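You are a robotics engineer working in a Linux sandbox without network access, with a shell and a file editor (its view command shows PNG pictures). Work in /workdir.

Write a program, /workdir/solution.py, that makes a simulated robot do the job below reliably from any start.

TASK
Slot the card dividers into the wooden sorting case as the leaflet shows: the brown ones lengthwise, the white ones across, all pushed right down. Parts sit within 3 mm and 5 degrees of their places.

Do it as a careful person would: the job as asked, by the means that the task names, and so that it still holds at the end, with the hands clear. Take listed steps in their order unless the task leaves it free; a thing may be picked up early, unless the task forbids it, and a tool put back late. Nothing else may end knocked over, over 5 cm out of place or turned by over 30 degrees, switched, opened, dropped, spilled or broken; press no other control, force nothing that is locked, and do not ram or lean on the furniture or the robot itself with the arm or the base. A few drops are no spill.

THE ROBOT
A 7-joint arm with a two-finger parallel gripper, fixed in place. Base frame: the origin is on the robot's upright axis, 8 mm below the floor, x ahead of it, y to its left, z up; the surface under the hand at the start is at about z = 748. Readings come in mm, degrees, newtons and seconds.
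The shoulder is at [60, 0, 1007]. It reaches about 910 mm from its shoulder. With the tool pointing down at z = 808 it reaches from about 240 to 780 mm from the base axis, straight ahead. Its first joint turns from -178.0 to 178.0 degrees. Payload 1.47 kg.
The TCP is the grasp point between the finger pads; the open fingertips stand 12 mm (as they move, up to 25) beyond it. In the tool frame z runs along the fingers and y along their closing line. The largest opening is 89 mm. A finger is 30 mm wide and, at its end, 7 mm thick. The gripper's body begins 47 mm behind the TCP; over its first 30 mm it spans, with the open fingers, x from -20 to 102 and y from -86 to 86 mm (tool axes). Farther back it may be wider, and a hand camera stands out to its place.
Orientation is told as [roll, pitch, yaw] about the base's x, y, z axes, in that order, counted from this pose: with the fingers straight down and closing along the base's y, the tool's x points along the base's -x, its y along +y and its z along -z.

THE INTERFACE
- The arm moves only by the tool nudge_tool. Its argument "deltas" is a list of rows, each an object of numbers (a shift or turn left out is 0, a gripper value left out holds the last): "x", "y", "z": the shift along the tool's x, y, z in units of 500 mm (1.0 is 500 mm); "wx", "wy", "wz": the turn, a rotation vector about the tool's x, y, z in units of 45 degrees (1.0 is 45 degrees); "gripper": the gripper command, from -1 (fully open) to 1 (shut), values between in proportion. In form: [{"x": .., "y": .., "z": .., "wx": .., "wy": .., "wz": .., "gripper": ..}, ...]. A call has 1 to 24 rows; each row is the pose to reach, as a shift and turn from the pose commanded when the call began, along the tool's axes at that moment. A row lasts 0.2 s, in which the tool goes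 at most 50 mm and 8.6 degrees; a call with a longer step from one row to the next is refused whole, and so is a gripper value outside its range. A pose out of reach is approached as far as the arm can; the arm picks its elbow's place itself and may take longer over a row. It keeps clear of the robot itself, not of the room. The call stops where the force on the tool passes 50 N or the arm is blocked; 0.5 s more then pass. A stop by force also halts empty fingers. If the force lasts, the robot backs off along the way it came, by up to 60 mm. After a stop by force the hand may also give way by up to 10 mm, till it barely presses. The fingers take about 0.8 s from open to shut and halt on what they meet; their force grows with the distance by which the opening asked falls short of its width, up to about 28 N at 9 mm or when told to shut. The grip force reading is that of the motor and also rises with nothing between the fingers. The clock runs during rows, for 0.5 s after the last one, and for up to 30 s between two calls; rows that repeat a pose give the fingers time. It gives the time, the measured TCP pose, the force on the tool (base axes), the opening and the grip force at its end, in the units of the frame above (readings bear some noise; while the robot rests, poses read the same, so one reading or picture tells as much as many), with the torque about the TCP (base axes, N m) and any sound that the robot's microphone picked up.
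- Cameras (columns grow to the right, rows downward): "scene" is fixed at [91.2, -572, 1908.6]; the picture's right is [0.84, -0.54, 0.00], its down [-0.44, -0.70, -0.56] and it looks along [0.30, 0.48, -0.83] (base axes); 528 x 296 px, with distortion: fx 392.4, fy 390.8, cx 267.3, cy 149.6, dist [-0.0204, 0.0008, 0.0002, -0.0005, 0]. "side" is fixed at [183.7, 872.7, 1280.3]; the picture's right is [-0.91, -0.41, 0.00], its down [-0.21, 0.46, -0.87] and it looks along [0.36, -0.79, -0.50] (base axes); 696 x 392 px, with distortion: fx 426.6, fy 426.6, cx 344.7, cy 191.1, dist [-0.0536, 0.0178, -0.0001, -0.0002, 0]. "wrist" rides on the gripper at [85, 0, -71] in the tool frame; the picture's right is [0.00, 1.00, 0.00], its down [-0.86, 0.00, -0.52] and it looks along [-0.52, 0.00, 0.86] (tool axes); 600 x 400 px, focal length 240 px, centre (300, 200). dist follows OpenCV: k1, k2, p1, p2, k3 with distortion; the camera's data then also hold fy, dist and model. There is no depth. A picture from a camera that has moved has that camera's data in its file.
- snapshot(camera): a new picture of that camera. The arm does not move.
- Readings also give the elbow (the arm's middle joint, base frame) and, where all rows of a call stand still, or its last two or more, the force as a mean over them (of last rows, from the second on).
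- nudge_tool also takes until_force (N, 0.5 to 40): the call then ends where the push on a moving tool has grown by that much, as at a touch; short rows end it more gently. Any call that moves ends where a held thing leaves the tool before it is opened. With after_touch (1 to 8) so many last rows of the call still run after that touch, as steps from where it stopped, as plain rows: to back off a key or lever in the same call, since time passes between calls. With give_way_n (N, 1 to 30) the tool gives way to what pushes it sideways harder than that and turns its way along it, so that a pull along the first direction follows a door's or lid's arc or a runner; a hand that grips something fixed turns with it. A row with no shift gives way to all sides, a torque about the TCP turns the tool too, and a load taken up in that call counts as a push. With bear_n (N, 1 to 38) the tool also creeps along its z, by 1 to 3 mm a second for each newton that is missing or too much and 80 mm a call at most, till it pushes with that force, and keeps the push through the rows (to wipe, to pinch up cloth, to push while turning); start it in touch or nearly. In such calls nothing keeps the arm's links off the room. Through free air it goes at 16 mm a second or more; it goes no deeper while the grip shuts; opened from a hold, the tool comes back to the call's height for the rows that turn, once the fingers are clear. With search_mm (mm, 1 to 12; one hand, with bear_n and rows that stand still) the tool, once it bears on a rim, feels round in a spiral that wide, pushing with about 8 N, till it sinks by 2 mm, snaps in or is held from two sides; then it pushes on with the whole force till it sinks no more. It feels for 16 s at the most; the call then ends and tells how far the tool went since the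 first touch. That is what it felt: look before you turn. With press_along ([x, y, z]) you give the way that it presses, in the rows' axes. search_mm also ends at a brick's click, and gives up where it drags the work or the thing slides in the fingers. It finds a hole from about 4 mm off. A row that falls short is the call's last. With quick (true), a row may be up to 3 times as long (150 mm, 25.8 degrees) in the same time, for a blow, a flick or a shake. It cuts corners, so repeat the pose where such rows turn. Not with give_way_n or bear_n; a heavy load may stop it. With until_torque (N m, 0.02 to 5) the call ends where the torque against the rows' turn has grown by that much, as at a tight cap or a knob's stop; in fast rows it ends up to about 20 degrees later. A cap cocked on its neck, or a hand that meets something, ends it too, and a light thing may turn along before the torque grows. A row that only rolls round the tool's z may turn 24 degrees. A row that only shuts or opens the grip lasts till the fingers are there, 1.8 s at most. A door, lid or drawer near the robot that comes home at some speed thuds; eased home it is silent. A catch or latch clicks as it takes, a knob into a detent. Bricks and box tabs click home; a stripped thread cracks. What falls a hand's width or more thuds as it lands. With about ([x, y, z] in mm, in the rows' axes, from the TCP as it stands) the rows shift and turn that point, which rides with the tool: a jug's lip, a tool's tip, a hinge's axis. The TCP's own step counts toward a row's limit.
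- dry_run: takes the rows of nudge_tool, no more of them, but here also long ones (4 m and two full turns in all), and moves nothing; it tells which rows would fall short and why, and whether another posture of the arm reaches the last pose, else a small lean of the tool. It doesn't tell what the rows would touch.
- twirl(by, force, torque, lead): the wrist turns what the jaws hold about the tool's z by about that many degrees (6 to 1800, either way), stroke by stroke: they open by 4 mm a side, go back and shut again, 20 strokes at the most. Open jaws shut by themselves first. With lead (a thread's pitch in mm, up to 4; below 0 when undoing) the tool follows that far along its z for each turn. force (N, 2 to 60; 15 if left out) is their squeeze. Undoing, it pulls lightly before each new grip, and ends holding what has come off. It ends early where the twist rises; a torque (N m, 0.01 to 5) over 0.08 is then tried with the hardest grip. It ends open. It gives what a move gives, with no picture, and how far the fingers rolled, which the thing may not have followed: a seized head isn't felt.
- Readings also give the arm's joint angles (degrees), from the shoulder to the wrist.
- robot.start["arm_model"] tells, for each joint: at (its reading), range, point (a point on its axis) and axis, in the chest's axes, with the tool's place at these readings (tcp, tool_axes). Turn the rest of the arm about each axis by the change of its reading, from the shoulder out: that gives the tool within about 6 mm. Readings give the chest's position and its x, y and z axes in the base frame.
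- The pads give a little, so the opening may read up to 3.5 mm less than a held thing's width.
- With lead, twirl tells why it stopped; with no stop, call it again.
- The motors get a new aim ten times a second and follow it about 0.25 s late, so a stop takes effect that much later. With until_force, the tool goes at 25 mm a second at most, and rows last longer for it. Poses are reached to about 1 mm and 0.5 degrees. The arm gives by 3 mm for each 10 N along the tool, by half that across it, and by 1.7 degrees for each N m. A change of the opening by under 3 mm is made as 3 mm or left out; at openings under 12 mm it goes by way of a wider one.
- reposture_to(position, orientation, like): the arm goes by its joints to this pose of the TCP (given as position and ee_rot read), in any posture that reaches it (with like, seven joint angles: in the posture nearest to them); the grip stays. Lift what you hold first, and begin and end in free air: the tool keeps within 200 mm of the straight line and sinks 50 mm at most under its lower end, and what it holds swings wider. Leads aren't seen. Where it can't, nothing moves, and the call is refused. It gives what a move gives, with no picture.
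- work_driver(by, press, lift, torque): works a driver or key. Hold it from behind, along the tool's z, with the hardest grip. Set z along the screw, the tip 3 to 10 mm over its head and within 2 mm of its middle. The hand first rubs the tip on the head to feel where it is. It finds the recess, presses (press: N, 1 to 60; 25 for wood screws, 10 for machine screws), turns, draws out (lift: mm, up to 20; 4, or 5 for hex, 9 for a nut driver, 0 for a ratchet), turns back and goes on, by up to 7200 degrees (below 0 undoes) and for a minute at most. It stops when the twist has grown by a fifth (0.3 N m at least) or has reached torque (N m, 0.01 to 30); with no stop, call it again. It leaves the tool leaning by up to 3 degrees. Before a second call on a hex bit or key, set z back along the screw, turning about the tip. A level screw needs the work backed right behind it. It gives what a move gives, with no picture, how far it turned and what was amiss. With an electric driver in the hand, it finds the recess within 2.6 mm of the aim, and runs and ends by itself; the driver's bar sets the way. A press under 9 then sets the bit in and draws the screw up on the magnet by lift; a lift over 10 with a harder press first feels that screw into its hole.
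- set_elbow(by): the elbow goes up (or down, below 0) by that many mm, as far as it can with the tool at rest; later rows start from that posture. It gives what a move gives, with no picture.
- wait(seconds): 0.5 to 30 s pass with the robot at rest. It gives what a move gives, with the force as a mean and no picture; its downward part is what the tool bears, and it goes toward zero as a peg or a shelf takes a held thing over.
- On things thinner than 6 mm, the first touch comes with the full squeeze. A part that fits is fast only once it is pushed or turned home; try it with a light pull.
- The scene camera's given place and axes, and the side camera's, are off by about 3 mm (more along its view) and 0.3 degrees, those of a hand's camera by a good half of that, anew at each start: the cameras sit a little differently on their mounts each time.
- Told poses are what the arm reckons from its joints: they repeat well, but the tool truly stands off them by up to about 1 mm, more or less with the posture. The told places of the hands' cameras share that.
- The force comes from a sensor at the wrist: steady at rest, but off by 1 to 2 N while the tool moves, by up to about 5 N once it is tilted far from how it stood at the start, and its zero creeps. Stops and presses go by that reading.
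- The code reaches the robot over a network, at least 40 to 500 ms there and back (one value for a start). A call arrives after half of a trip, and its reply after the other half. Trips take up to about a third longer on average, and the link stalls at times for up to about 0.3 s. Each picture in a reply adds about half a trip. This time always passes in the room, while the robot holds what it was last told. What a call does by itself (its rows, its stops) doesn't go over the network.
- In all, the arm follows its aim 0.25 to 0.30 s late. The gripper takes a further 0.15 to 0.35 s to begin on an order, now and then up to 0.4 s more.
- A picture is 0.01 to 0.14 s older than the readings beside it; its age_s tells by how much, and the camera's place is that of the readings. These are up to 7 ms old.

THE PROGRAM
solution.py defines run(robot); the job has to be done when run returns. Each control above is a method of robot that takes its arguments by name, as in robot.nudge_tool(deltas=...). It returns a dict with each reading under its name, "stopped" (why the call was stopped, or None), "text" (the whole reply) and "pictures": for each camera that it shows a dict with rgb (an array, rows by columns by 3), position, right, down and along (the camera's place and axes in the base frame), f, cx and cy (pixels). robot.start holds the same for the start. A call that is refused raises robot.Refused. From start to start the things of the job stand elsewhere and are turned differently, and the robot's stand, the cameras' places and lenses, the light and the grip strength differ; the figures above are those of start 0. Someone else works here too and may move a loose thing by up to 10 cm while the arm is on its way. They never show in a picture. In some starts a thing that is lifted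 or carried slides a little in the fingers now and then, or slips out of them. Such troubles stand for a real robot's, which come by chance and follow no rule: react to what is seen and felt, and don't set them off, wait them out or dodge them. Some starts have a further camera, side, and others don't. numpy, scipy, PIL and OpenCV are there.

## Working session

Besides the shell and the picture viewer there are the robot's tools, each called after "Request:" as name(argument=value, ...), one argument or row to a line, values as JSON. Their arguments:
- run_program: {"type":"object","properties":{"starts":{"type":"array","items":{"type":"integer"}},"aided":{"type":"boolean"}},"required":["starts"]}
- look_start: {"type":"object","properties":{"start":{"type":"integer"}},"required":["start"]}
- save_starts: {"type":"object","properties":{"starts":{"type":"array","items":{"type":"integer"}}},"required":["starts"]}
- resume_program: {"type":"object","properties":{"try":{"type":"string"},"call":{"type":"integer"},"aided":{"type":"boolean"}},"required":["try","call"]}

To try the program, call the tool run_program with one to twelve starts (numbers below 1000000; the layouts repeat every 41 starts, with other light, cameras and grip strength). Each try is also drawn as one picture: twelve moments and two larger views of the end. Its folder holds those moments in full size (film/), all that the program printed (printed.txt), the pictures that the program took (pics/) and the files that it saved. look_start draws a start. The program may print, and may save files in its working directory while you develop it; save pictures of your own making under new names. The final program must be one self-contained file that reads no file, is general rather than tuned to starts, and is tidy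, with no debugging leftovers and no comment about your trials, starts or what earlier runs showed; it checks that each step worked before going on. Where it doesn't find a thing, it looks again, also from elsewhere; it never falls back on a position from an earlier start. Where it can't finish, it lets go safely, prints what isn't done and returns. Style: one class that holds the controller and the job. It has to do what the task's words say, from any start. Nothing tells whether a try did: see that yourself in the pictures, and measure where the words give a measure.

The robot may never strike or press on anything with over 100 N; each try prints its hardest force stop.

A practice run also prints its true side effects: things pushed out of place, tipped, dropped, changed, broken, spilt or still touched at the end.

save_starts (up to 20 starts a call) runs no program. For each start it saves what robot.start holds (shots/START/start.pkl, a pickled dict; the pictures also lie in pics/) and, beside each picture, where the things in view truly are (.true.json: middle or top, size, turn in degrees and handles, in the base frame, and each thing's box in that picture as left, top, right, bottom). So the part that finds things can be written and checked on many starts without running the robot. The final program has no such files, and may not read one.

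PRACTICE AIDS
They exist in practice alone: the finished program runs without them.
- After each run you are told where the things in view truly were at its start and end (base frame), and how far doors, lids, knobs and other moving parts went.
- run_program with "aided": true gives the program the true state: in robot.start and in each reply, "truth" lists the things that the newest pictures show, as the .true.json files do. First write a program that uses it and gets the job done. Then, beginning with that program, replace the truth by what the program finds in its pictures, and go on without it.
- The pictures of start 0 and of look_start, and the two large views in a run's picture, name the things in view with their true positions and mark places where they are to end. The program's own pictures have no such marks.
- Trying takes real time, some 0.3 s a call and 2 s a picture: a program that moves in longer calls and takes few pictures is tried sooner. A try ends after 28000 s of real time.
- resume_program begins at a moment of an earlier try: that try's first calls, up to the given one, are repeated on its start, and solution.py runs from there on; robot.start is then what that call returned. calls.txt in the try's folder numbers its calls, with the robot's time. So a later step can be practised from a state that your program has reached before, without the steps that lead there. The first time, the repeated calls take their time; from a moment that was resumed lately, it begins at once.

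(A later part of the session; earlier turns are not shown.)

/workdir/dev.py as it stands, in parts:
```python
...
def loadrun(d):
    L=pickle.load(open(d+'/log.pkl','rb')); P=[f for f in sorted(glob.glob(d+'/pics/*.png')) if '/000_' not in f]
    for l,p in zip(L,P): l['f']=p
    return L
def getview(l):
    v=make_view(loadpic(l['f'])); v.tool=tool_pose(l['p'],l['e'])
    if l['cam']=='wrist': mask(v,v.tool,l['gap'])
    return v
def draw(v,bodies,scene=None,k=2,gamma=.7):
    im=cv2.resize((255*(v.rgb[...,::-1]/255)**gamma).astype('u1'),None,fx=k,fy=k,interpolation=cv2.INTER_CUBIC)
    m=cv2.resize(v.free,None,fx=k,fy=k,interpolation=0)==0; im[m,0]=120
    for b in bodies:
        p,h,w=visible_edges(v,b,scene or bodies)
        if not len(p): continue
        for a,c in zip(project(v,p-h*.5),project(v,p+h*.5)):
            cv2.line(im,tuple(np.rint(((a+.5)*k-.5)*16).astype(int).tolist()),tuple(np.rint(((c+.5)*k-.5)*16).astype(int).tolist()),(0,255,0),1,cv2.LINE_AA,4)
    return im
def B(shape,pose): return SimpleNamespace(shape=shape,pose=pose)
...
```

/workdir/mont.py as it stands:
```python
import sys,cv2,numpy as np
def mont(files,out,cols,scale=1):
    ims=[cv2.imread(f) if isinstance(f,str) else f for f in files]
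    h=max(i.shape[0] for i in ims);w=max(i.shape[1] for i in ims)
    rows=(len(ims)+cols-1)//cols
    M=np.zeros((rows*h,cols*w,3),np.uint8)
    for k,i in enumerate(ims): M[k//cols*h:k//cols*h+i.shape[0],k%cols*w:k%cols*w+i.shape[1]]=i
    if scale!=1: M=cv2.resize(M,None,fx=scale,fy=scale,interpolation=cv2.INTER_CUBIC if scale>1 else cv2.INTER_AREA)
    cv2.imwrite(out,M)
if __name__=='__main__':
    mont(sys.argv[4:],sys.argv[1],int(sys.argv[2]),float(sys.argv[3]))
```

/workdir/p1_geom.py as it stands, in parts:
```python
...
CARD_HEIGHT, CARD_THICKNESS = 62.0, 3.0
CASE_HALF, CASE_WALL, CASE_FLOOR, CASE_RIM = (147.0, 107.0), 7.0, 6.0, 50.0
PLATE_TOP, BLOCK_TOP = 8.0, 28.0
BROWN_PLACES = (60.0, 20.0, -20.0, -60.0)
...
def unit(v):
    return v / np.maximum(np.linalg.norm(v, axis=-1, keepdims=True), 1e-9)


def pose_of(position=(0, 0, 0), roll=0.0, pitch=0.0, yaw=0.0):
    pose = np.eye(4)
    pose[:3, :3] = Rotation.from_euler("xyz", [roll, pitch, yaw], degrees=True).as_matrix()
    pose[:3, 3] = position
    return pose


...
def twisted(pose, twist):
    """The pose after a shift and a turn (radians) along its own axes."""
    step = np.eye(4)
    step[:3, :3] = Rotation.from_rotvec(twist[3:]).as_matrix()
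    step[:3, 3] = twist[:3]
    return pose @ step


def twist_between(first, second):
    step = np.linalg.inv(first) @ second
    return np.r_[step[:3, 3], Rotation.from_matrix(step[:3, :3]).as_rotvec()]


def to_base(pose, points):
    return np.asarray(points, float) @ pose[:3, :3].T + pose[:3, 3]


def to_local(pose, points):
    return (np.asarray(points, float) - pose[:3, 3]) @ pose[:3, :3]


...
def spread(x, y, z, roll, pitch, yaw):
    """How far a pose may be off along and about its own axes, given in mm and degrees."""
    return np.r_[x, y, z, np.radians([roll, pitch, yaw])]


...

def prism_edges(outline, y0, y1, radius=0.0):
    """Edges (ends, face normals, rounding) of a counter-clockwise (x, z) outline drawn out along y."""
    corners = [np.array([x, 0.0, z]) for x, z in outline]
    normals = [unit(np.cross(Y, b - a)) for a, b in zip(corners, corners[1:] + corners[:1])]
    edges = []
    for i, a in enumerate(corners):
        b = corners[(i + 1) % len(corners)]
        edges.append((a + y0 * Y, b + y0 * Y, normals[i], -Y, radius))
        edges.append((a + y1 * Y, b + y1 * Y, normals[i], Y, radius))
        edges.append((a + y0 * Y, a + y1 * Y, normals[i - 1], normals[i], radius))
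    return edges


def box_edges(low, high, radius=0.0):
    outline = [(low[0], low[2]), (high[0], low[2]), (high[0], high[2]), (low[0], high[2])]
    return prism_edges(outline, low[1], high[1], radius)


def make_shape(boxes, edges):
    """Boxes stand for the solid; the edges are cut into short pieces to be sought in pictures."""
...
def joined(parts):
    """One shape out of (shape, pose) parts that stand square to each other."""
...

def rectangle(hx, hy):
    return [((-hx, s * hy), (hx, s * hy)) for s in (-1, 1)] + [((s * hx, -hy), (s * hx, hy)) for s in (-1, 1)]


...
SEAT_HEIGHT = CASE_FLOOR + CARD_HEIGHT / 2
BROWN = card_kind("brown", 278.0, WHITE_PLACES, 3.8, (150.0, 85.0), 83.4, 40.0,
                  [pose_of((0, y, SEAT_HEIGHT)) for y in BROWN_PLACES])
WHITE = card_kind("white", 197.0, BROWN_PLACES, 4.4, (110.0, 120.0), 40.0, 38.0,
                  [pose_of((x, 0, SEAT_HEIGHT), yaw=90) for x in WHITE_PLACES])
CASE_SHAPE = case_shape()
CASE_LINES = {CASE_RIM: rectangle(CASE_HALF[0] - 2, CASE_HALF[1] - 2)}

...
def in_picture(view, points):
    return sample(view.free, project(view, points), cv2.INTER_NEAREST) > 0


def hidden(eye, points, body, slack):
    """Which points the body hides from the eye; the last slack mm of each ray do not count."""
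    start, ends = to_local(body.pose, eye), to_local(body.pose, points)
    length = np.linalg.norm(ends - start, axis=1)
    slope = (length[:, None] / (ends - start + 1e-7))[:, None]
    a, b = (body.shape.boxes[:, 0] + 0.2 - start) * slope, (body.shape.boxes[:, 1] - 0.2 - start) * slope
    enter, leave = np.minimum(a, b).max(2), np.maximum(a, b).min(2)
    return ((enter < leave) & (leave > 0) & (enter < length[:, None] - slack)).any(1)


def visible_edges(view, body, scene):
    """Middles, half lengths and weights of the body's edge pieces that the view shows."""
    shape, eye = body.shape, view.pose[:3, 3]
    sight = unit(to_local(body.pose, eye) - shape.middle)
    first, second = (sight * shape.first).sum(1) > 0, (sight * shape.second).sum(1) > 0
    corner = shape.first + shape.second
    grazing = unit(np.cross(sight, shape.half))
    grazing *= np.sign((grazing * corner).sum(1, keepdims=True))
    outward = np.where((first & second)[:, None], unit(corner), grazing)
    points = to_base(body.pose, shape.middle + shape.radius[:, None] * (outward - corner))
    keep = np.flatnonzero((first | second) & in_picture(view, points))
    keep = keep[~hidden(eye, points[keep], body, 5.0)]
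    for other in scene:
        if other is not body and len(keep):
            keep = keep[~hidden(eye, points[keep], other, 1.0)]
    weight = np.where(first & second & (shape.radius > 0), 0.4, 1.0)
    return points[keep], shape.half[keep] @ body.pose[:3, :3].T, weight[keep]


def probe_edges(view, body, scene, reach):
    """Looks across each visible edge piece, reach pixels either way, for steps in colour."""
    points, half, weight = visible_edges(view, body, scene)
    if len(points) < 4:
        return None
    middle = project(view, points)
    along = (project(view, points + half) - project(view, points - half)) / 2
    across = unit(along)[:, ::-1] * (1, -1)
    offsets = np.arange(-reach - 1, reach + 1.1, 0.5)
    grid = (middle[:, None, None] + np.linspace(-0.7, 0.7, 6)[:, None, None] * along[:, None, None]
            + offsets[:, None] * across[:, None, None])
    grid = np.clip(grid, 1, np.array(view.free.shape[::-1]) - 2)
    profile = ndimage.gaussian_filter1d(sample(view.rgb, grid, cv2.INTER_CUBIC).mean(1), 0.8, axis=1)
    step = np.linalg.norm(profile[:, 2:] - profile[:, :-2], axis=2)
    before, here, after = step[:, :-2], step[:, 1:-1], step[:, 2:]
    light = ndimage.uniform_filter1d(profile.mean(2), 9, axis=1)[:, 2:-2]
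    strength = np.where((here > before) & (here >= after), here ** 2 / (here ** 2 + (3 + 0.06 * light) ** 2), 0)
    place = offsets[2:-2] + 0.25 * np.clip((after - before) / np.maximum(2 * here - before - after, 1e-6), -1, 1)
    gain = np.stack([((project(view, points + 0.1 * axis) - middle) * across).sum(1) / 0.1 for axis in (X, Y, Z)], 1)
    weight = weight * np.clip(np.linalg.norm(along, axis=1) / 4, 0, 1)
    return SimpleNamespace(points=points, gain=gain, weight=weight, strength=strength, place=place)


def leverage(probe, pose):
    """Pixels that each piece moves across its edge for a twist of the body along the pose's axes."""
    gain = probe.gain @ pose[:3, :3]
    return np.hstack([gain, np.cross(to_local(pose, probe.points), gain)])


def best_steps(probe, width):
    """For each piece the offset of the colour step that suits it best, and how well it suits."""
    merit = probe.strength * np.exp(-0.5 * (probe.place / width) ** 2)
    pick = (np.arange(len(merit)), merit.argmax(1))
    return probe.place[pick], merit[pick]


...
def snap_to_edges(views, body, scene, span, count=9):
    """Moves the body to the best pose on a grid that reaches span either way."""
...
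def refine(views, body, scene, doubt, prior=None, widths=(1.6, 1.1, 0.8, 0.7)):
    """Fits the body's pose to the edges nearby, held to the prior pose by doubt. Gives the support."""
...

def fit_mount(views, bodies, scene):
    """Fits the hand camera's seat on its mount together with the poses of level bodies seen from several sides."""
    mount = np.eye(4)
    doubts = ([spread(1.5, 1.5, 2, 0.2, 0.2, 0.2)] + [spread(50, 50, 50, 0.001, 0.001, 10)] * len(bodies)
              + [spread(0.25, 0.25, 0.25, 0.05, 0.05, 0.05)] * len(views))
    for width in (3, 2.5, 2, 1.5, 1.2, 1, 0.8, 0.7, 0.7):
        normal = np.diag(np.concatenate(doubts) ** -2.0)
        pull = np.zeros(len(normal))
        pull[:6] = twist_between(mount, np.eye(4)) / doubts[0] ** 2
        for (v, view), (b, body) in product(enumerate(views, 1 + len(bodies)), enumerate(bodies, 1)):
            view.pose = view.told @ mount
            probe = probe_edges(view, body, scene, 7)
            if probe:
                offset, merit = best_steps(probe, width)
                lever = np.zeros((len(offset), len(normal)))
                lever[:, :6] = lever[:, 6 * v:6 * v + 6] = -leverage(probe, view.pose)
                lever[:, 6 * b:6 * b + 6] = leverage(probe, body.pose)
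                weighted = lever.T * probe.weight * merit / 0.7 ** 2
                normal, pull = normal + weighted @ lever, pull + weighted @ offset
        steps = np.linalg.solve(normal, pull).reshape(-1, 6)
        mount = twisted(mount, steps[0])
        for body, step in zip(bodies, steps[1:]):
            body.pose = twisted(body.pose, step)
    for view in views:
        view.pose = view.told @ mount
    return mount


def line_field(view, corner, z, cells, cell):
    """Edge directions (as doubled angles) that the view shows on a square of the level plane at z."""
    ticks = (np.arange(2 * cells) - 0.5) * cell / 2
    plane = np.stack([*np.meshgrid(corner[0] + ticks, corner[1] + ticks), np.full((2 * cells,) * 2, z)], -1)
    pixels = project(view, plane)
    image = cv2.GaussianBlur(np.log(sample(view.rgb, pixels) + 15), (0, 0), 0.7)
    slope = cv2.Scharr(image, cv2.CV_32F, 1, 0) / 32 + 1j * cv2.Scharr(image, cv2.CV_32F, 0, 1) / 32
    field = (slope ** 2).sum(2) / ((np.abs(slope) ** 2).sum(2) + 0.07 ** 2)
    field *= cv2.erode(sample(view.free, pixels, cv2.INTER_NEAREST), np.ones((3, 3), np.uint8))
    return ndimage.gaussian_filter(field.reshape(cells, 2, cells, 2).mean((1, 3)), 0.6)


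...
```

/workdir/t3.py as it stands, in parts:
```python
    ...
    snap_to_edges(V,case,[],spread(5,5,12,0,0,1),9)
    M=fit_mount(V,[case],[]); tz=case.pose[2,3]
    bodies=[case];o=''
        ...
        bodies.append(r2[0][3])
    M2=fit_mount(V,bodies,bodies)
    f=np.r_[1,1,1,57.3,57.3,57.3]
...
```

View /workdir/m1.png

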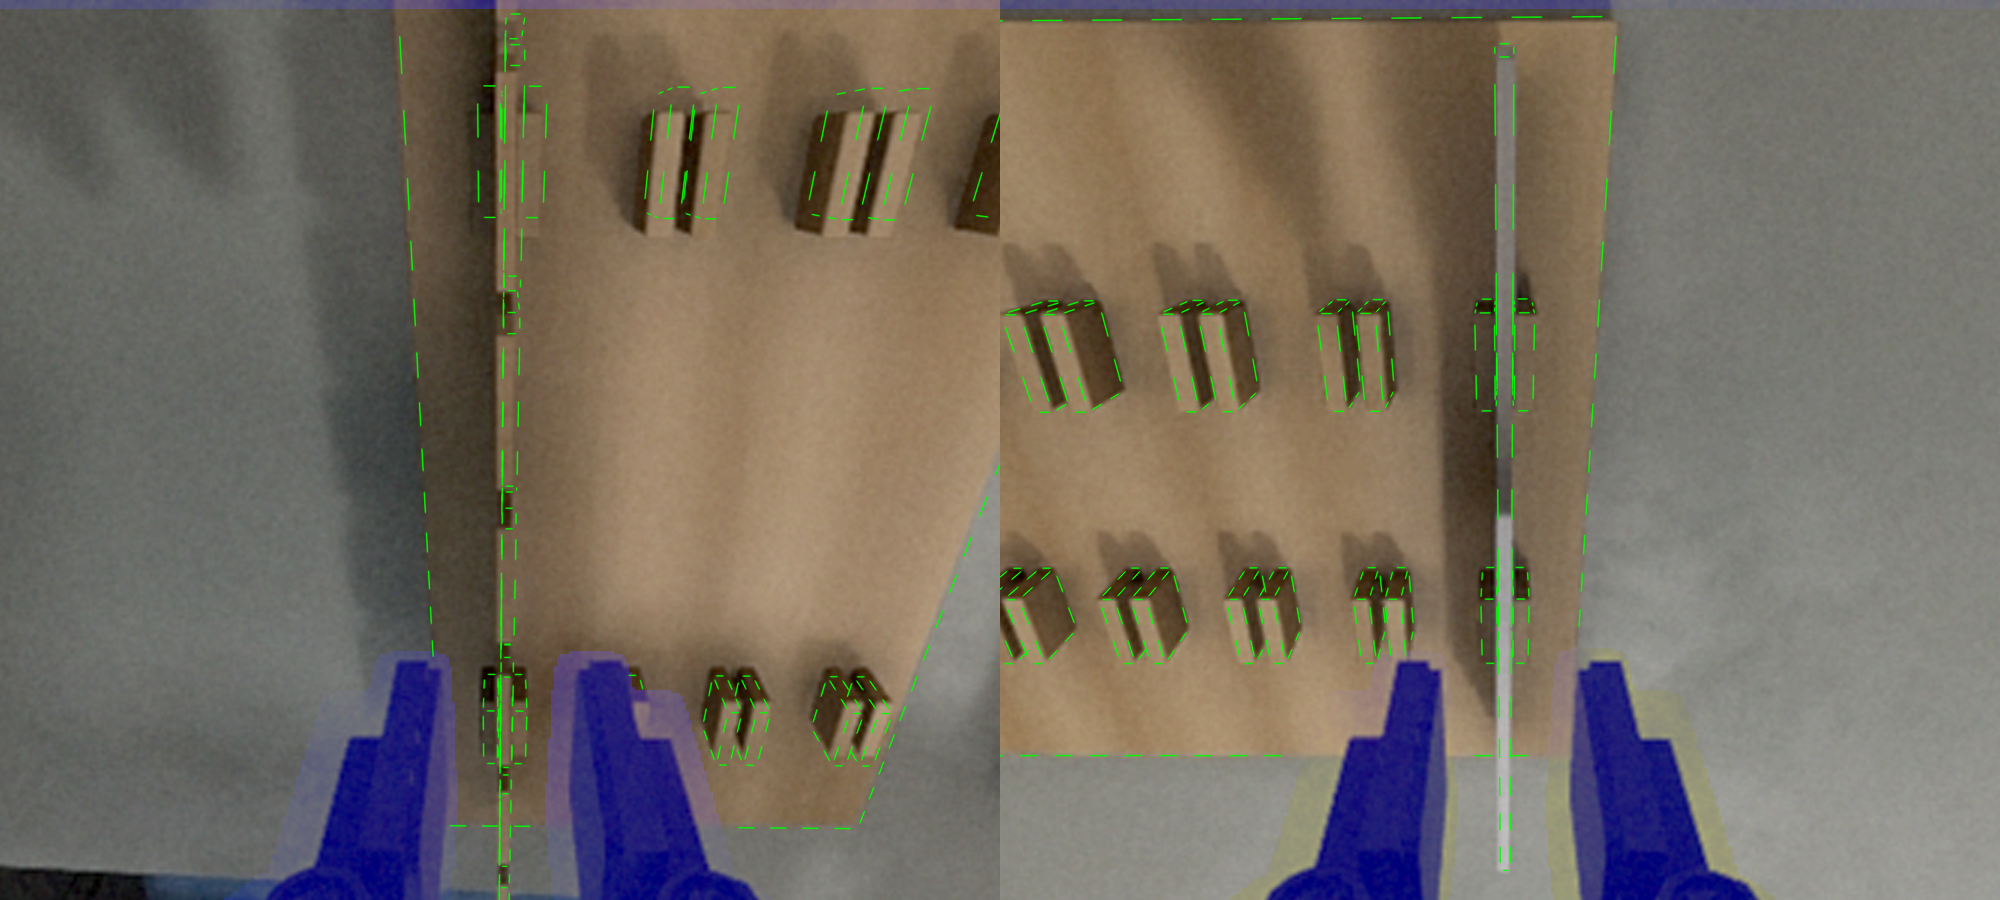

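```bash
cd /workdir && sed -i 's/83\.4, 40\.0/80.0, 40.0/' p1_geom.py && python3 t3.py > /dev/null && cat > t8.py <<'EOF'
from dev import *
import p1_geom as g
cal=pickle.load(open('cal.pkl','rb'))
def rack(p,K,half):
    boxes=[((-half[0]-p['hx'],-half[1]-p['hy'],0),(half[0]+p['hx'],half[1]+p['hy'],8))]; E=box_edges(*boxes[0],p['r0'])
    for x,b,s in product((-1,1),K.berths,(-1,1)):
        x=x*(K.block_x+p['bx']); a=np.sort([b[1,3]+s*p['g'],b[1,3]+s*p['t']]); boxes.append(((x-p['w'],a[0],8),(x+p['w'],a[1],p['top']))); E+=box_edges(*boxes[-1],p['r'])
    return make_shape(boxes,E)
D=[]
for d in ('runs/007_start10','runs/007_start13','runs/007_start6','runs/006_start2','runs/007_start8'):
    L=loadrun(d); M,(Pc,Pb,Pw)=cal[d]
    for K,P,i,h in ((BROWN,Pb,3,(150,85)),(WHITE,Pw,9,(110,120))):
        l=[l for l in L if l['tag']=='pre'][i]; v=getview(l); v.pose=v.told@M
        x=min(K.berths,key=lambda x:abs(to_local(P@x,l['p'])[1])); D.append((v,K,P,x,h))
def score(p):
    s=0
    for v,K,P,x,h in D:
        b=B(joined([(rack(p,K,h),np.eye(4)),(K.shape,x)]),P); s+=refine([v],b,[],spread(3,3,1,.1,.1,1))
    return s/len(D)
p=dict(hx=0,hy=0,bx=0,g=2.2,t=7.2,w=12,top=28,r=.8,r0=.8); best=score(p); print(best)
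for it in range(2):
  for k in p:
    for dlt in (.4,-.4):
        while 1:
            q=dict(p); q[k]=round(q[k]+dlt,2)
            if k[0]=='r' and q[k]<=0: break
            s=score(q)
            if s>best: best,p=s,q
            else: break
  print(best,p)
EOF
time python3 t8.py
cat > t7.py <<'EOF'
from dev import *
cal=pickle.load(open('cal.pkl','rb')); ims=[]
d='runs/007_start13'
L=loadrun(d); M,(Pc,Pb,Pw)=cal[d]
for l,crop in (([l for l in L if l['tag']=='over'][0],np.s_[:,:]),):
    v=getview(l); v.pose=v.told@M; b=B(CASE_SHAPE,Pc); refine([v],b,[],spread(3,3,1,.1,.1,1))
    ims.append(draw(v,[b],k=3,gamma=.5)[:900,400:1500])
v=getview(L[1]); v.pose=v.told@M; ims.append(draw(v,[B(CASE_SHAPE,Pc)],k=6,gamma=.5)[:900,500:1200])
mont(ims,'m1.png',2)
EOF
python3 t7.py
```

```text
0.7934090212912199
0.8527963358179494 {'hx': -0.4, 'hy': -0.4, 'bx': 0, 'g': 2.2, 't': 8.0, 'w': 12, 'top': 28, 'r': 0.8, 'r0': 0.4}
0.8527963358179494 {'hx': -0.4, 'hy': -0.4, 'bx': 0, 'g': 2.2, 't': 8.0, 'w': 12, 'top': 28, 'r': 0.8, 'r0': 0.4}
real	0m12.779s
user	0m12.215s
sys	0m0.723s
```

View /workdir/m1.png

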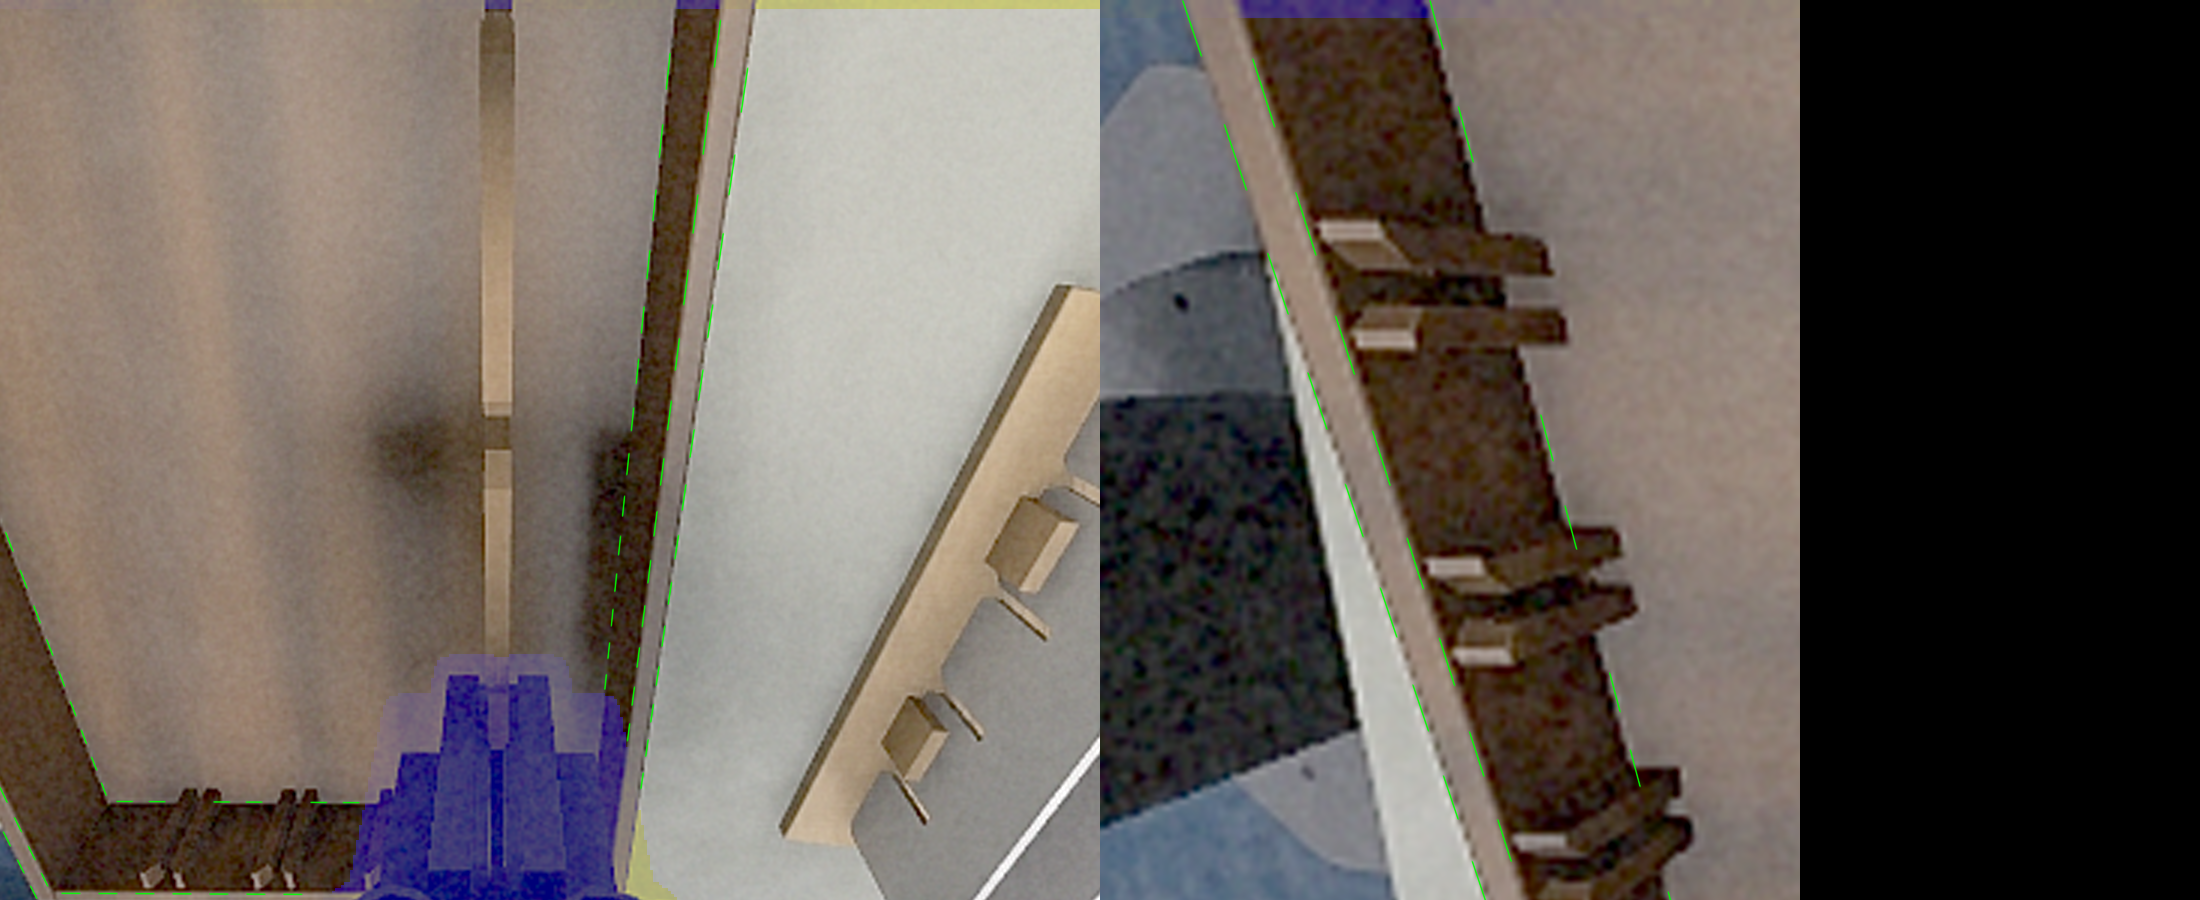

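```bash
cd /workdir && cat > t8.py <<'EOF'
from dev import *
cal=pickle.load(open('cal.pkl','rb'))
def case(p):
    hx,hy=147+p['h'],107+p['h']; ix,iy=140+p['i'],100+p['i']; R=p['rim']; F=p['floor']
    boxes = [((-hx, -hy, 0), (hx, hy, F))]
    edges = box_edges((-hx, -hy, 0), (hx, hy, R), p['r'])
    for s in (-1, 1):
        boxes += [((s * ix, -hy, 0), (s * hx, hy, R)), ((-hx, s * iy, 0), (hx, s * hy, R))]
        for z, radius in ((R, p['r']), (F, 0.0)):
            edges.append((np.array([s * ix, -iy, z]), np.array([s * ix, iy, z]), Z, -s * X, radius))
            edges.append((np.array([-ix, s * iy, z]), np.array([ix, s * iy, z]), Z, -s * Y, radius))
    rib=make_shape([((p['g'],-p['d']/2,F),(p['t'],p['d']/2,p['z1'])),((p['f'],-p['d']/2,F),(p['t'],p['d']/2,p['z2']))],prism_edges([(p['g'],F),(p['t'],F),(p['t'],p['z2']),(p['f'],p['z2']),(p['g'],p['z1'])],-p['d']/2,p['d']/2,.01))
    return joined([(make_shape(boxes, edges),np.eye(4))]+[(rib,pose_of((s*(ix-p['d']/2),y,0),yaw=a)) for s in (-1,1) for y in BROWN_PLACES for a in (90,-90)])
D=[]
for d in ('runs/007_start10','runs/007_start13','runs/007_start6','runs/006_start2'):
    L=loadrun(d); M,(Pc,Pb,Pw)=cal[d]
    for l in L[1:4]:
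        v=getview(l); v.pose=v.told@M; D.append((v,Pc))
def score(p):
    s=0; sh=case(p)
    for v,P in D:
        b=B(sh,P); s+=refine([v],b,[],spread(3,3,3,.2,.2,1),widths=(1.5,1,.7))
    return s/len(D)
p=dict(g=2.2,t=7.2,f=4.7,d=9,z1=40,z2=48,h=0,i=0,rim=50,floor=6,r=.5); best=score(p); print(best)
for st in (.8,.4,.2):
  for k in p:
    for dlt in (st,-st):
        while 1:
            q=dict(p); q[k]=round(q[k]+dlt,2)
            if k=='r' and q[k]<=0: break
            s=score(q)
            if s>best: best,p=s,q
            else: break
  print(best,p)
EOF
time python3 t8.py
```

```text
0.7872128880353282
0.8586970057370279 {'g': 2.2, 't': 7.2, 'f': 4.7, 'd': 7.4, 'z1': 43.2, 'z2': 48, 'h': -0.8, 'i': 0, 'rim': 50, 'floor': 6.8, 'r': 0.5}
0.8749982645084756 {'g': 2.2, 't': 7.2, 'f': 5.1, 'd': 8.2, 'z1': 42.4, 'z2': 47.6, 'h': -0.8, 'i': 0, 'rim': 50, 'floor': 6.8, 'r': 0.1}
0.8783012038921695 {'g': 2.0, 't': 7.0, 'f': 5.1, 'd': 8.0, 'z1': 42.6, 'z2': 47.6, 'h': -0.8, 'i': 0, 'rim': 49.8, 'floor': 6.8, 'r': 0.1}
real	0m17.927s
user	0m17.064s
sys	0m1.032s
```

```bash
cd /workdir && python3 - <<'EOF'
s=open('p1_geom.py').read()
a=s.index('def prism_edges'); b=s.index('def rectangle')
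s=s[:a]+'''def prism_edges(outline, y0, y1):
    """Edges (their ends and their two faces' normals) of a counter-clockwise (x, z) outline drawn out along y."""
    corners = [np.array([x, 0.0, z]) for x, z in outline]
    normals = [unit(np.cross(Y, b - a)) for a, b in zip(corners, corners[1:] + corners[:1])]
    edges = []
    for i, a in enumerate(corners):
        b = corners[(i + 1) % len(corners)]
        edges.append((a + y0 * Y, b + y0 * Y, normals[i], -Y))
        edges.append((a + y1 * Y, b + y1 * Y, normals[i], Y))
        edges.append((a + y0 * Y, a + y1 * Y, normals[i - 1], normals[i]))
    return edges


def box_edges(low, high):
    return prism_edges([(low[0], low[2]), (high[0], low[2]), (high[0], high[2]), (low[0], high[2])], low[1], high[1])


def make_shape(boxes, edges):
    """Boxes stand for the solid; the edges are cut into short pieces to be sought in pictures."""
    pieces = []
    for a, b, first, second in edges:
        count = int(np.ceil(np.linalg.norm(b - a) / 14))
        pieces += [(a + (b - a) * (k + 0.5) / count, (b - a) / count / 2, first, second) for k in range(count)]
    middle, half, first, second = (np.array(column, float) for column in zip(*pieces))
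    return SimpleNamespace(boxes=np.sort(np.array(boxes, float), axis=1), middle=middle, half=half,
                           first=first, second=second)


def joined(parts):
    """One shape out of (shape, pose) parts that stand square to each other."""
    def points(field):
        return np.concatenate([to_base(pose, getattr(shape, field)) for shape, pose in parts])

    def vectors(field):
        return np.concatenate([getattr(shape, field) @ pose[:3, :3].T for shape, pose in parts])

    return SimpleNamespace(boxes=np.sort(points("boxes"), axis=1), middle=points("middle"), half=vectors("half"),
                           first=vectors("first"), second=vectors("second"))


def card_shape(length, slots, slot_width, slots_up):
    end, top, side, s = length / 2, CARD_HEIGHT / 2, CARD_THICKNESS / 2, slot_width / 2
    outline = [(-end, 3 - top), (2 - end, -top), (end - 2, -top), (end, 3 - top), (end, top - 4), (end - 3, top)]
    for x in sorted(slots, reverse=True):
        outline += [(x + s + 3, top), (x + s, top - 4), (x + s, -0.5), (x - s, -0.5), (x - s, top - 4),
                    (x - s - 3, top)]
    outline += [(3 - end, top), (-end, top - 4)]
    up = 1 if slots_up else -1
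    outline = [(x, up * z) for x, z in outline][::up]
    cuts = [-end - s, *sorted(slots), end + s]
    boxes = [((-end, -side, -up * top), (end, side, -up * 0.5))]
    boxes += [((a + s, -side, 0), (b - s, side, up * top)) for a, b in zip(cuts, cuts[1:])]
    return make_shape(boxes, prism_edges(outline, -side, side))


def rack_shape(half, block_x, places):
    boxes = [((-half[0], -half[1], 0), (half[0], half[1], PLATE_TOP))]
    for x, y, (a, b) in product((-block_x, block_x), places, ((-8.1, -2.2), (2.2, 8.1))):
        boxes.append(((x - 12, y + a, PLATE_TOP), (x + 12, y + b, BLOCK_TOP)))
    return make_shape(boxes, [edge for box in boxes for edge in box_edges(*box)])


def case_shape():
    ix, iy = CASE_INSIDE
    hx, hy = ix + CASE_WALL, iy + CASE_WALL
    boxes = [((-hx, -hy, 0), (hx, hy, CASE_FLOOR))]
    edges = box_edges((-hx, -hy, 0), (hx, hy, CASE_RIM))
    for s in (-1, 1):
        boxes += [((s * ix, -hy, 0), (s * hx, hy, CASE_RIM)), ((-hx, s * iy, 0), (hx, s * hy, CASE_RIM))]
        for z in (CASE_RIM, CASE_FLOOR):
            edges.append((np.array([s * ix, -iy, z]), np.array([s * ix, iy, z]), Z, -s * X))
            edges.append((np.array([-ix, s * iy, z]), np.array([ix, s * iy, z]), Z, -s * Y))
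    rib = make_shape([((2.2, -4, CASE_FLOOR), (7.2, 4, 42.5)), ((5.2, -4, CASE_FLOOR), (7.2, 4, 48))],
                     prism_edges([(2.2, CASE_FLOOR), (7.2, CASE_FLOOR), (7.2, 48), (5.2, 48), (2.2, 42.5)], -4, 4))
    guides = [(rib, pose_of((s * (ix - 4), y, 0), yaw=yaw)) for s, y, yaw in product((-1, 1), BROWN_PLACES, (90, -90))]
    return joined([(make_shape(boxes, edges), np.eye(4))] + guides)


'''+s[b:]
s=s.replace('CASE_HALF, CASE_WALL, CASE_FLOOR, CASE_RIM = (147.0, 107.0), 7.0, 6.0, 50.0','CASE_INSIDE, CASE_WALL, CASE_FLOOR, CASE_RIM = (140.0, 100.0), 6.3, 6.0, 50.0')
s=s.replace('rectangle(CASE_HALF[0] - 2, CASE_HALF[1] - 2)','rectangle(CASE_INSIDE[0] + 5, CASE_INSIDE[1] + 5)')
a=s.index('def visible_edges'); b=s.index('def probe_edges')
s=s[:a]+'''def visible_edges(view, body, scene):
    """Middles and half lengths of the body's edge pieces that the view shows."""
    shape, eye = body.shape, view.pose[:3, 3]
    sight = to_local(body.pose, eye) - shape.middle
    facing = ((sight * shape.first).sum(1) > 0) | ((sight * shape.second).sum(1) > 0)
    points = to_base(body.pose, shape.middle)
    keep = np.flatnonzero(facing & in_picture(view, points))
    for other in [body] + [other for other in scene if other is not body]:
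        keep = keep[~hidden(eye, points[keep], other)]
    return points[keep], shape.half[keep] @ body.pose[:3, :3].T


'''+s[b:]
s=s.replace('points, half, weight = visible_edges','points, half = visible_edges').replace('weight = weight * np.clip','weight = np.clip')
a=s.index('def hidden'); b=s.index('def visible_edges')
s=s[:a]+'''def hidden(eye, points, body):
    """Which of the points the body hides from the eye."""
    start = to_local(body.pose, eye)
    rays = (to_local(body.pose, points) - start + 1e-6).astype(np.float32)
    low, high = (body.shape.boxes + [[0.2], [-0.2]] - start).astype(np.float32).transpose(1, 2, 0)
    enter, leave = 0, 1 - 1 / np.linalg.norm(rays, axis=1, keepdims=True)
    for k in range(3):
        a, b = low[k] / rays[:, k:k + 1], high[k] / rays[:, k:k + 1]
        enter, leave = np.maximum(enter, np.minimum(a, b)), np.minimum(leave, np.maximum(a, b))
    return (enter < leave).any(1)


'''+s[b:]
open('p1_geom.py','w').write(s)
s=open('dev.py').read().replace('p,h,w=visible','p,h=visible'); open('dev.py','w').write(s)
s=open('t8.py').read()
s=s.replace(", p['r'])\n",")\n").replace("for z, radius in ((R, p['r']), (F, 0.0))","for z in (R,F)").replace(", radius))","))").replace(",.01))","))")
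s=s.replace("147+p['h'],107+p['h']; ix,iy=140+p['i'],100+p['i']","147+p['hx'],107+p['hy']; ix,iy=140+p['ix'],100+p['iy']")
s=s.replace("p=dict(g=2.2,t=7.2,f=4.7,d=9,z1=40,z2=48,h=0,i=0,rim=50,floor=6,r=.5)","p=dict(g=2.2,t=7.2,f=5.2,d=8,z1=42.5,z2=48,hx=-.7,hy=-.7,ix=0,iy=0,rim=50,floor=6)").replace('(.8,.4,.2)','(.4,.2,.2)')
s=s.replace("spread(3,3,3,.2,.2,1)","spread(.3,.3,.1,.03,.03,.1)")
open('t8.py','w').write(s)
EOF
export OMP_NUM_THREADS=1 OPENBLAS_NUM_THREADS=1; python3 t3.py | grep err; python3 t8.py
```

```text
start1 err [-0.08 -0.2  -2.35] dz [ 0.1   0.1  -0.07] [ 0.35 -0.16 -0.88 -0.24  0.01  0.02] 3.9 
start2 err [ 2.72  0.69 -4.48] dz [-1.83 -2.32 -2.  ] [ 0.27 -2.34  2.11 -0.04 -0.1  -0.29] 3.8 
start3 err [ 0.17  0.02 -2.51] dz [0.13 0.23 0.29] [-1.7   0.17  0.91 -0.12  0.15  0.12] 3.7 
start7 err [ 0.69 -0.8  -0.06] dz [ 0.91  1.01 -1.48] [-0.66  1.46  0.57 -0.   -0.22  0.2 ] 3.4 
start10 err [ 0.42  0.45 -0.03] dz [-0.33 -0.77 -0.82] [ 0.38  0.78 -1.57  0.08  0.    0.04] 3.6 
start11 err [ 0.12 -0.13 -1.59] dz [-0.07 -0.27 -0.25] [ 1.21  1.75  1.96 -0.05  0.06 -0.15] 3.3 
start12 err [ 0.91 -0.52 -0.01] dz [-0.64 -0.49 -1.02] [-0.92  1.28  0.72 -0.3  -0.1  -0.08] 3.3 
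start13 err [-0.41  0.43 -1.6 ] dz [-0.24 -0.45 -0.75] [ 0.45 -0.45  0.51 -0.09 -0.01 -0.15] 3.6 
start14 err [-0.04 -0.69  0.12] dz [-0.21 -0.78 -0.56] [0.85 0.92 0.67 0.07 0.12 0.08] 3.4 
start15 err [0.02 0.89 0.96] dz [0.8  0.49 0.44] [-0.44  0.82 -0.13  0.16 -0.07  0.07] 3.4 
start4 err [-0.16  0.2   1.37] dz [0.77 0.45 0.23] [-0.36  1.47  0.01  0.1   0.01  0.13] 3.3 
start5 err [0.15 1.56 0.23] dz [0.38 0.14 0.24] [ 0.06  0.62  1.27 -0.05 -0.02 -0.11] 3.3 
start6 err [0.3  0.28 0.38] dz [-1.97 -2.18 -2.52] [-0.33  2.29  2.5  -0.01 -0.15 -0.1 ] 3.2 
start7 err [ 0.44 -1.74 -0.64] dz [ 0.4  -0.35 -0.8 ] [-1.08  2.48  1.12  0.07 -0.03  0.11] 3.2 
start8 err [-0.07 -0.31 -0.24] dz [0.45 0.07 0.11] [ 0.98  1.75  0.86  0.12 -0.14  0.05] 3.3 
start9 err [-0.21 -0.28  1.18] dz [-0.04  0.04  0.1 ] [ 1.36  1.34  0.99 -0.02 -0.13  0.4 ] 3.4 
0.7922036444908898
0.8006949703465084 {'g': 2.2, 't': 7.2, 'f': 5.2, 'd': 7.6, 'z1': 42.5, 'z2': 47.6, 'hx': -0.7, 'hy': -0.7, 'ix': 0.4, 'iy': 0.4, 'rim': 50, 'floor': 6.4}
0.8158162644966443 {'g': 2.2, 't': 7.0, 'f': 5.2, 'd': 8.2, 'z1': 43.3, 'z2': 47.6, 'hx': -0.5, 'hy': -0.5, 'ix': 0.4, 'iy': 0.2, 'rim': 49.8, 'floor': 6.8}
0.8167295546847863 {'g': 2.2, 't': 7.0, 'f': 5.2, 'd': 8.2, 'z1': 43.1, 'z2': 47.8, 'hx': -0.3, 'hy': -0.5, 'ix': 0.4, 'iy': 0.2, 'rim': 49.8, 'floor': 7.0}
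```

```bash
cd /workdir && python3 - <<'EOF'
s=open('p1_geom.py').read()
s=s.replace('''    step = np.linalg.norm(profile[:, 2:] - profile[:, :-2], axis=2)
''','''    linear = np.abs(profile) ** 2.2
    step = np.linalg.norm(linear[:, 2:] - linear[:, :-2], axis=2)
''')
s=s.replace('''    strength = np.where((here > before) & (here >= after), here ** 2 / (here ** 2 + (3 + 0.06 * light) ** 2), 0)
''','''    contrast = ((profile[:, 3:-1] - profile[:, 1:-3]) ** 2).sum(2)
    strength = np.where((here > before) & (here >= after), contrast / (contrast + (3 + 0.06 * light) ** 2), 0)
''')
a=s.index('def fit_mount'); b=s.index('def line_field')
s=s[:a]+'''def fit_mount(views, bodies):
    """Fits the hand camera's seat on its mount together with the poses of level bodies seen from several sides."""
    mount, slack = np.eye(4), []
    for view in views:
        alone = body_at(bodies[0].shape, bodies[0].pose)
        snap_to_edges([view], alone, [], spread(8, 8, 10, 0, 0, 0), 13)
        if refine([view], alone, [], spread(5, 5, 5, 0.3, 0.3, 1)) > 0.6:
            view.pose = bodies[0].pose @ np.linalg.inv(alone.pose) @ view.pose
        slack.append(np.linalg.inv(view.told) @ view.pose)
    doubt = np.concatenate([spread(1.5, 1.5, 2, 0.2, 0.2, 0.2)] + [spread(0.25, 0.25, 0.25, 0.05, 0.05, 0.05)] * len(views)
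                           + [spread(50, 50, 50, 0.001, 0.001, 10)] * len(bodies))
    for width in (1.2, 1.5, 1.2, 1, 0.8, 0.7):
        normal = np.diag(doubt ** -2.0)
        pull = normal @ np.concatenate([twist_between(pose, np.eye(4)) for pose in [mount] + slack]
                                       + [np.zeros(6)] * len(bodies))
        for (v, view), (b, body) in product(enumerate(views, 1), enumerate(bodies, 1 + len(views))):
            probe = probe_edges(view, body, bodies, 4)
            if probe:
                offset, merit = best_steps(probe, width)
                lever = np.zeros((len(offset), len(normal)))
                lever[:, :6] = lever[:, 6 * v:6 * v + 6] = -leverage(probe, view.pose)
                lever[:, 6 * b:6 * b + 6] = leverage(probe, body.pose)
                weighted = lever.T * probe.weight * merit / 0.7 ** 2
                normal, pull = normal + weighted @ lever, pull + weighted @ offset
        steps = iter(np.linalg.solve(normal, pull).reshape(-1, 6))
        mount = twisted(mount, next(steps))
        slack = [twisted(pose, next(steps)) for pose in slack]
        for body in bodies:
            body.pose = twisted(body.pose, next(steps))
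        for view, pose in zip(views, slack):
            view.pose = view.told @ mount @ pose
    for view in views:
        view.pose = view.told @ mount
    return mount


'''+s[b:]
s=s.replace('''def card_shape(length''','''def body_at(shape, pose, **more):
    return SimpleNamespace(shape=shape, pose=pose, **more)


def card_shape(length''')
s=s.replace('100.0), 6.3,','100.0), 6.7,')
open('p1_geom.py','w').write(s)
s=open('t3.py').read().replace('fit_mount(V,[case],[])','fit_mount(V,[case])').replace('fit_mount(V,bodies,bodies)','fit_mount(V,bodies)'); open('t3.py','w').write(s)
EOF
export OMP_NUM_THREADS=1 OPENBLAS_NUM_THREADS=1; python3 t3.py | grep err; python3 t8.py
```

```text
start1 err [-0.2  -0.28 -2.04] dz [0.04 0.   0.01] [ 0.21  0.46 -0.95 -0.16  0.05 -0.02] 3.8 
start2 err [ 0.8  -0.48 -1.42] dz [0.48 0.32 0.5 ] [-1.87 -0.97 -0.53 -0.1  -0.17  0.  ] 3.5 
start3 err [ 0.07  0.08 -2.21] dz [0.2  0.2  0.43] [-1.86  0.66  0.77 -0.06  0.18  0.12] 3.6 
start7 err [ 0.71 -0.76 -0.29] dz [0.7  0.41 0.6 ] [-1.19  1.87  0.77  0.09 -0.02 -0.03] 3.5 
start10 err [0.41 0.42 0.27] dz [-0.03 -0.27 -0.24] [ 0.33  0.96 -1.91  0.08  0.01  0.05] 3.7 
start11 err [ 0.08 -0.18 -1.55] dz [-0.11 -0.17 -0.17] [ 1.22  1.86  1.85 -0.04  0.06 -0.15] 3.6 
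start12 err [ 0.75 -0.36  0.64] dz [-1.26 -1.29 -1.3 ] [-1.16  2.28  0.35 -0.19 -0.09 -0.04] 3.8 
start13 err [-0.42  0.4  -1.8 ] dz [-0.11 -0.11 -0.41] [ 0.5  -0.56  0.61 -0.11 -0.02 -0.15] 4.0 
start14 err [-0.03 -0.72  0.27] dz [ 0.07 -0.3   0.  ] [0.84 0.97 0.49 0.06 0.13 0.08] 3.9 
start15 err [0.01 0.92 0.76] dz [0.91 0.77 0.91] [-0.5   0.78 -0.02  0.17 -0.05  0.04] 3.8 
start4 err [-0.18  0.2   1.56] dz [1.05 0.85 0.68] [-0.31  1.56 -0.21  0.09  0.01  0.12] 3.9 
start5 err [0.05 1.43 0.49] dz [0.64 0.8  0.52] [ 0.07  0.7   1.15 -0.06 -0.01 -0.15] 4.0 
start6 err [0.31 0.26 0.46] dz [-0.47 -0.56 -0.85] [-0.37  2.41  2.34  0.   -0.15 -0.09] 3.8 
start7 err [ 0.47 -1.89 -1.12] dz [ 0.35 -0.09  0.47] [-0.91  2.34  1.21  0.05  0.04 -0.06] 3.6 
start8 err [-0.05 -0.33 -0.54] dz [0.24 0.09 0.21] [ 0.98  1.55  1.04  0.11 -0.14  0.05] 3.8 
start9 err [-0.07 -0.39  0.69] dz [-0.43 -0.18 -0.84] [ 0.38  1.13  1.36 -0.02  0.29 -0.17] 3.8 
0.8480359410581113
0.8512244847702641 {'g': 2.2, 't': 7.2, 'f': 5.2, 'd': 8, 'z1': 42.1, 'z2': 47.6, 'hx': -0.7, 'hy': -0.7, 'ix': 0, 'iy': 0, 'rim': 50, 'floor': 6.4}
0.85740331733232 {'g': 2.2, 't': 7.0, 'f': 5.2, 'd': 8, 'z1': 42.3, 'z2': 47.6, 'hx': -0.9, 'hy': -0.7, 'ix': 0, 'iy': 0, 'rim': 50.4, 'floor': 6.6}
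0.8581997285211562 {'g': 2.2, 't': 7.0, 'f': 5.2, 'd': 8, 'z1': 42.5, 'z2': 47.6, 'hx': -0.9, 'hy': -0.7, 'ix': 0.2, 'iy': 0, 'rim': 50.4, 'floor': 6.6}
```

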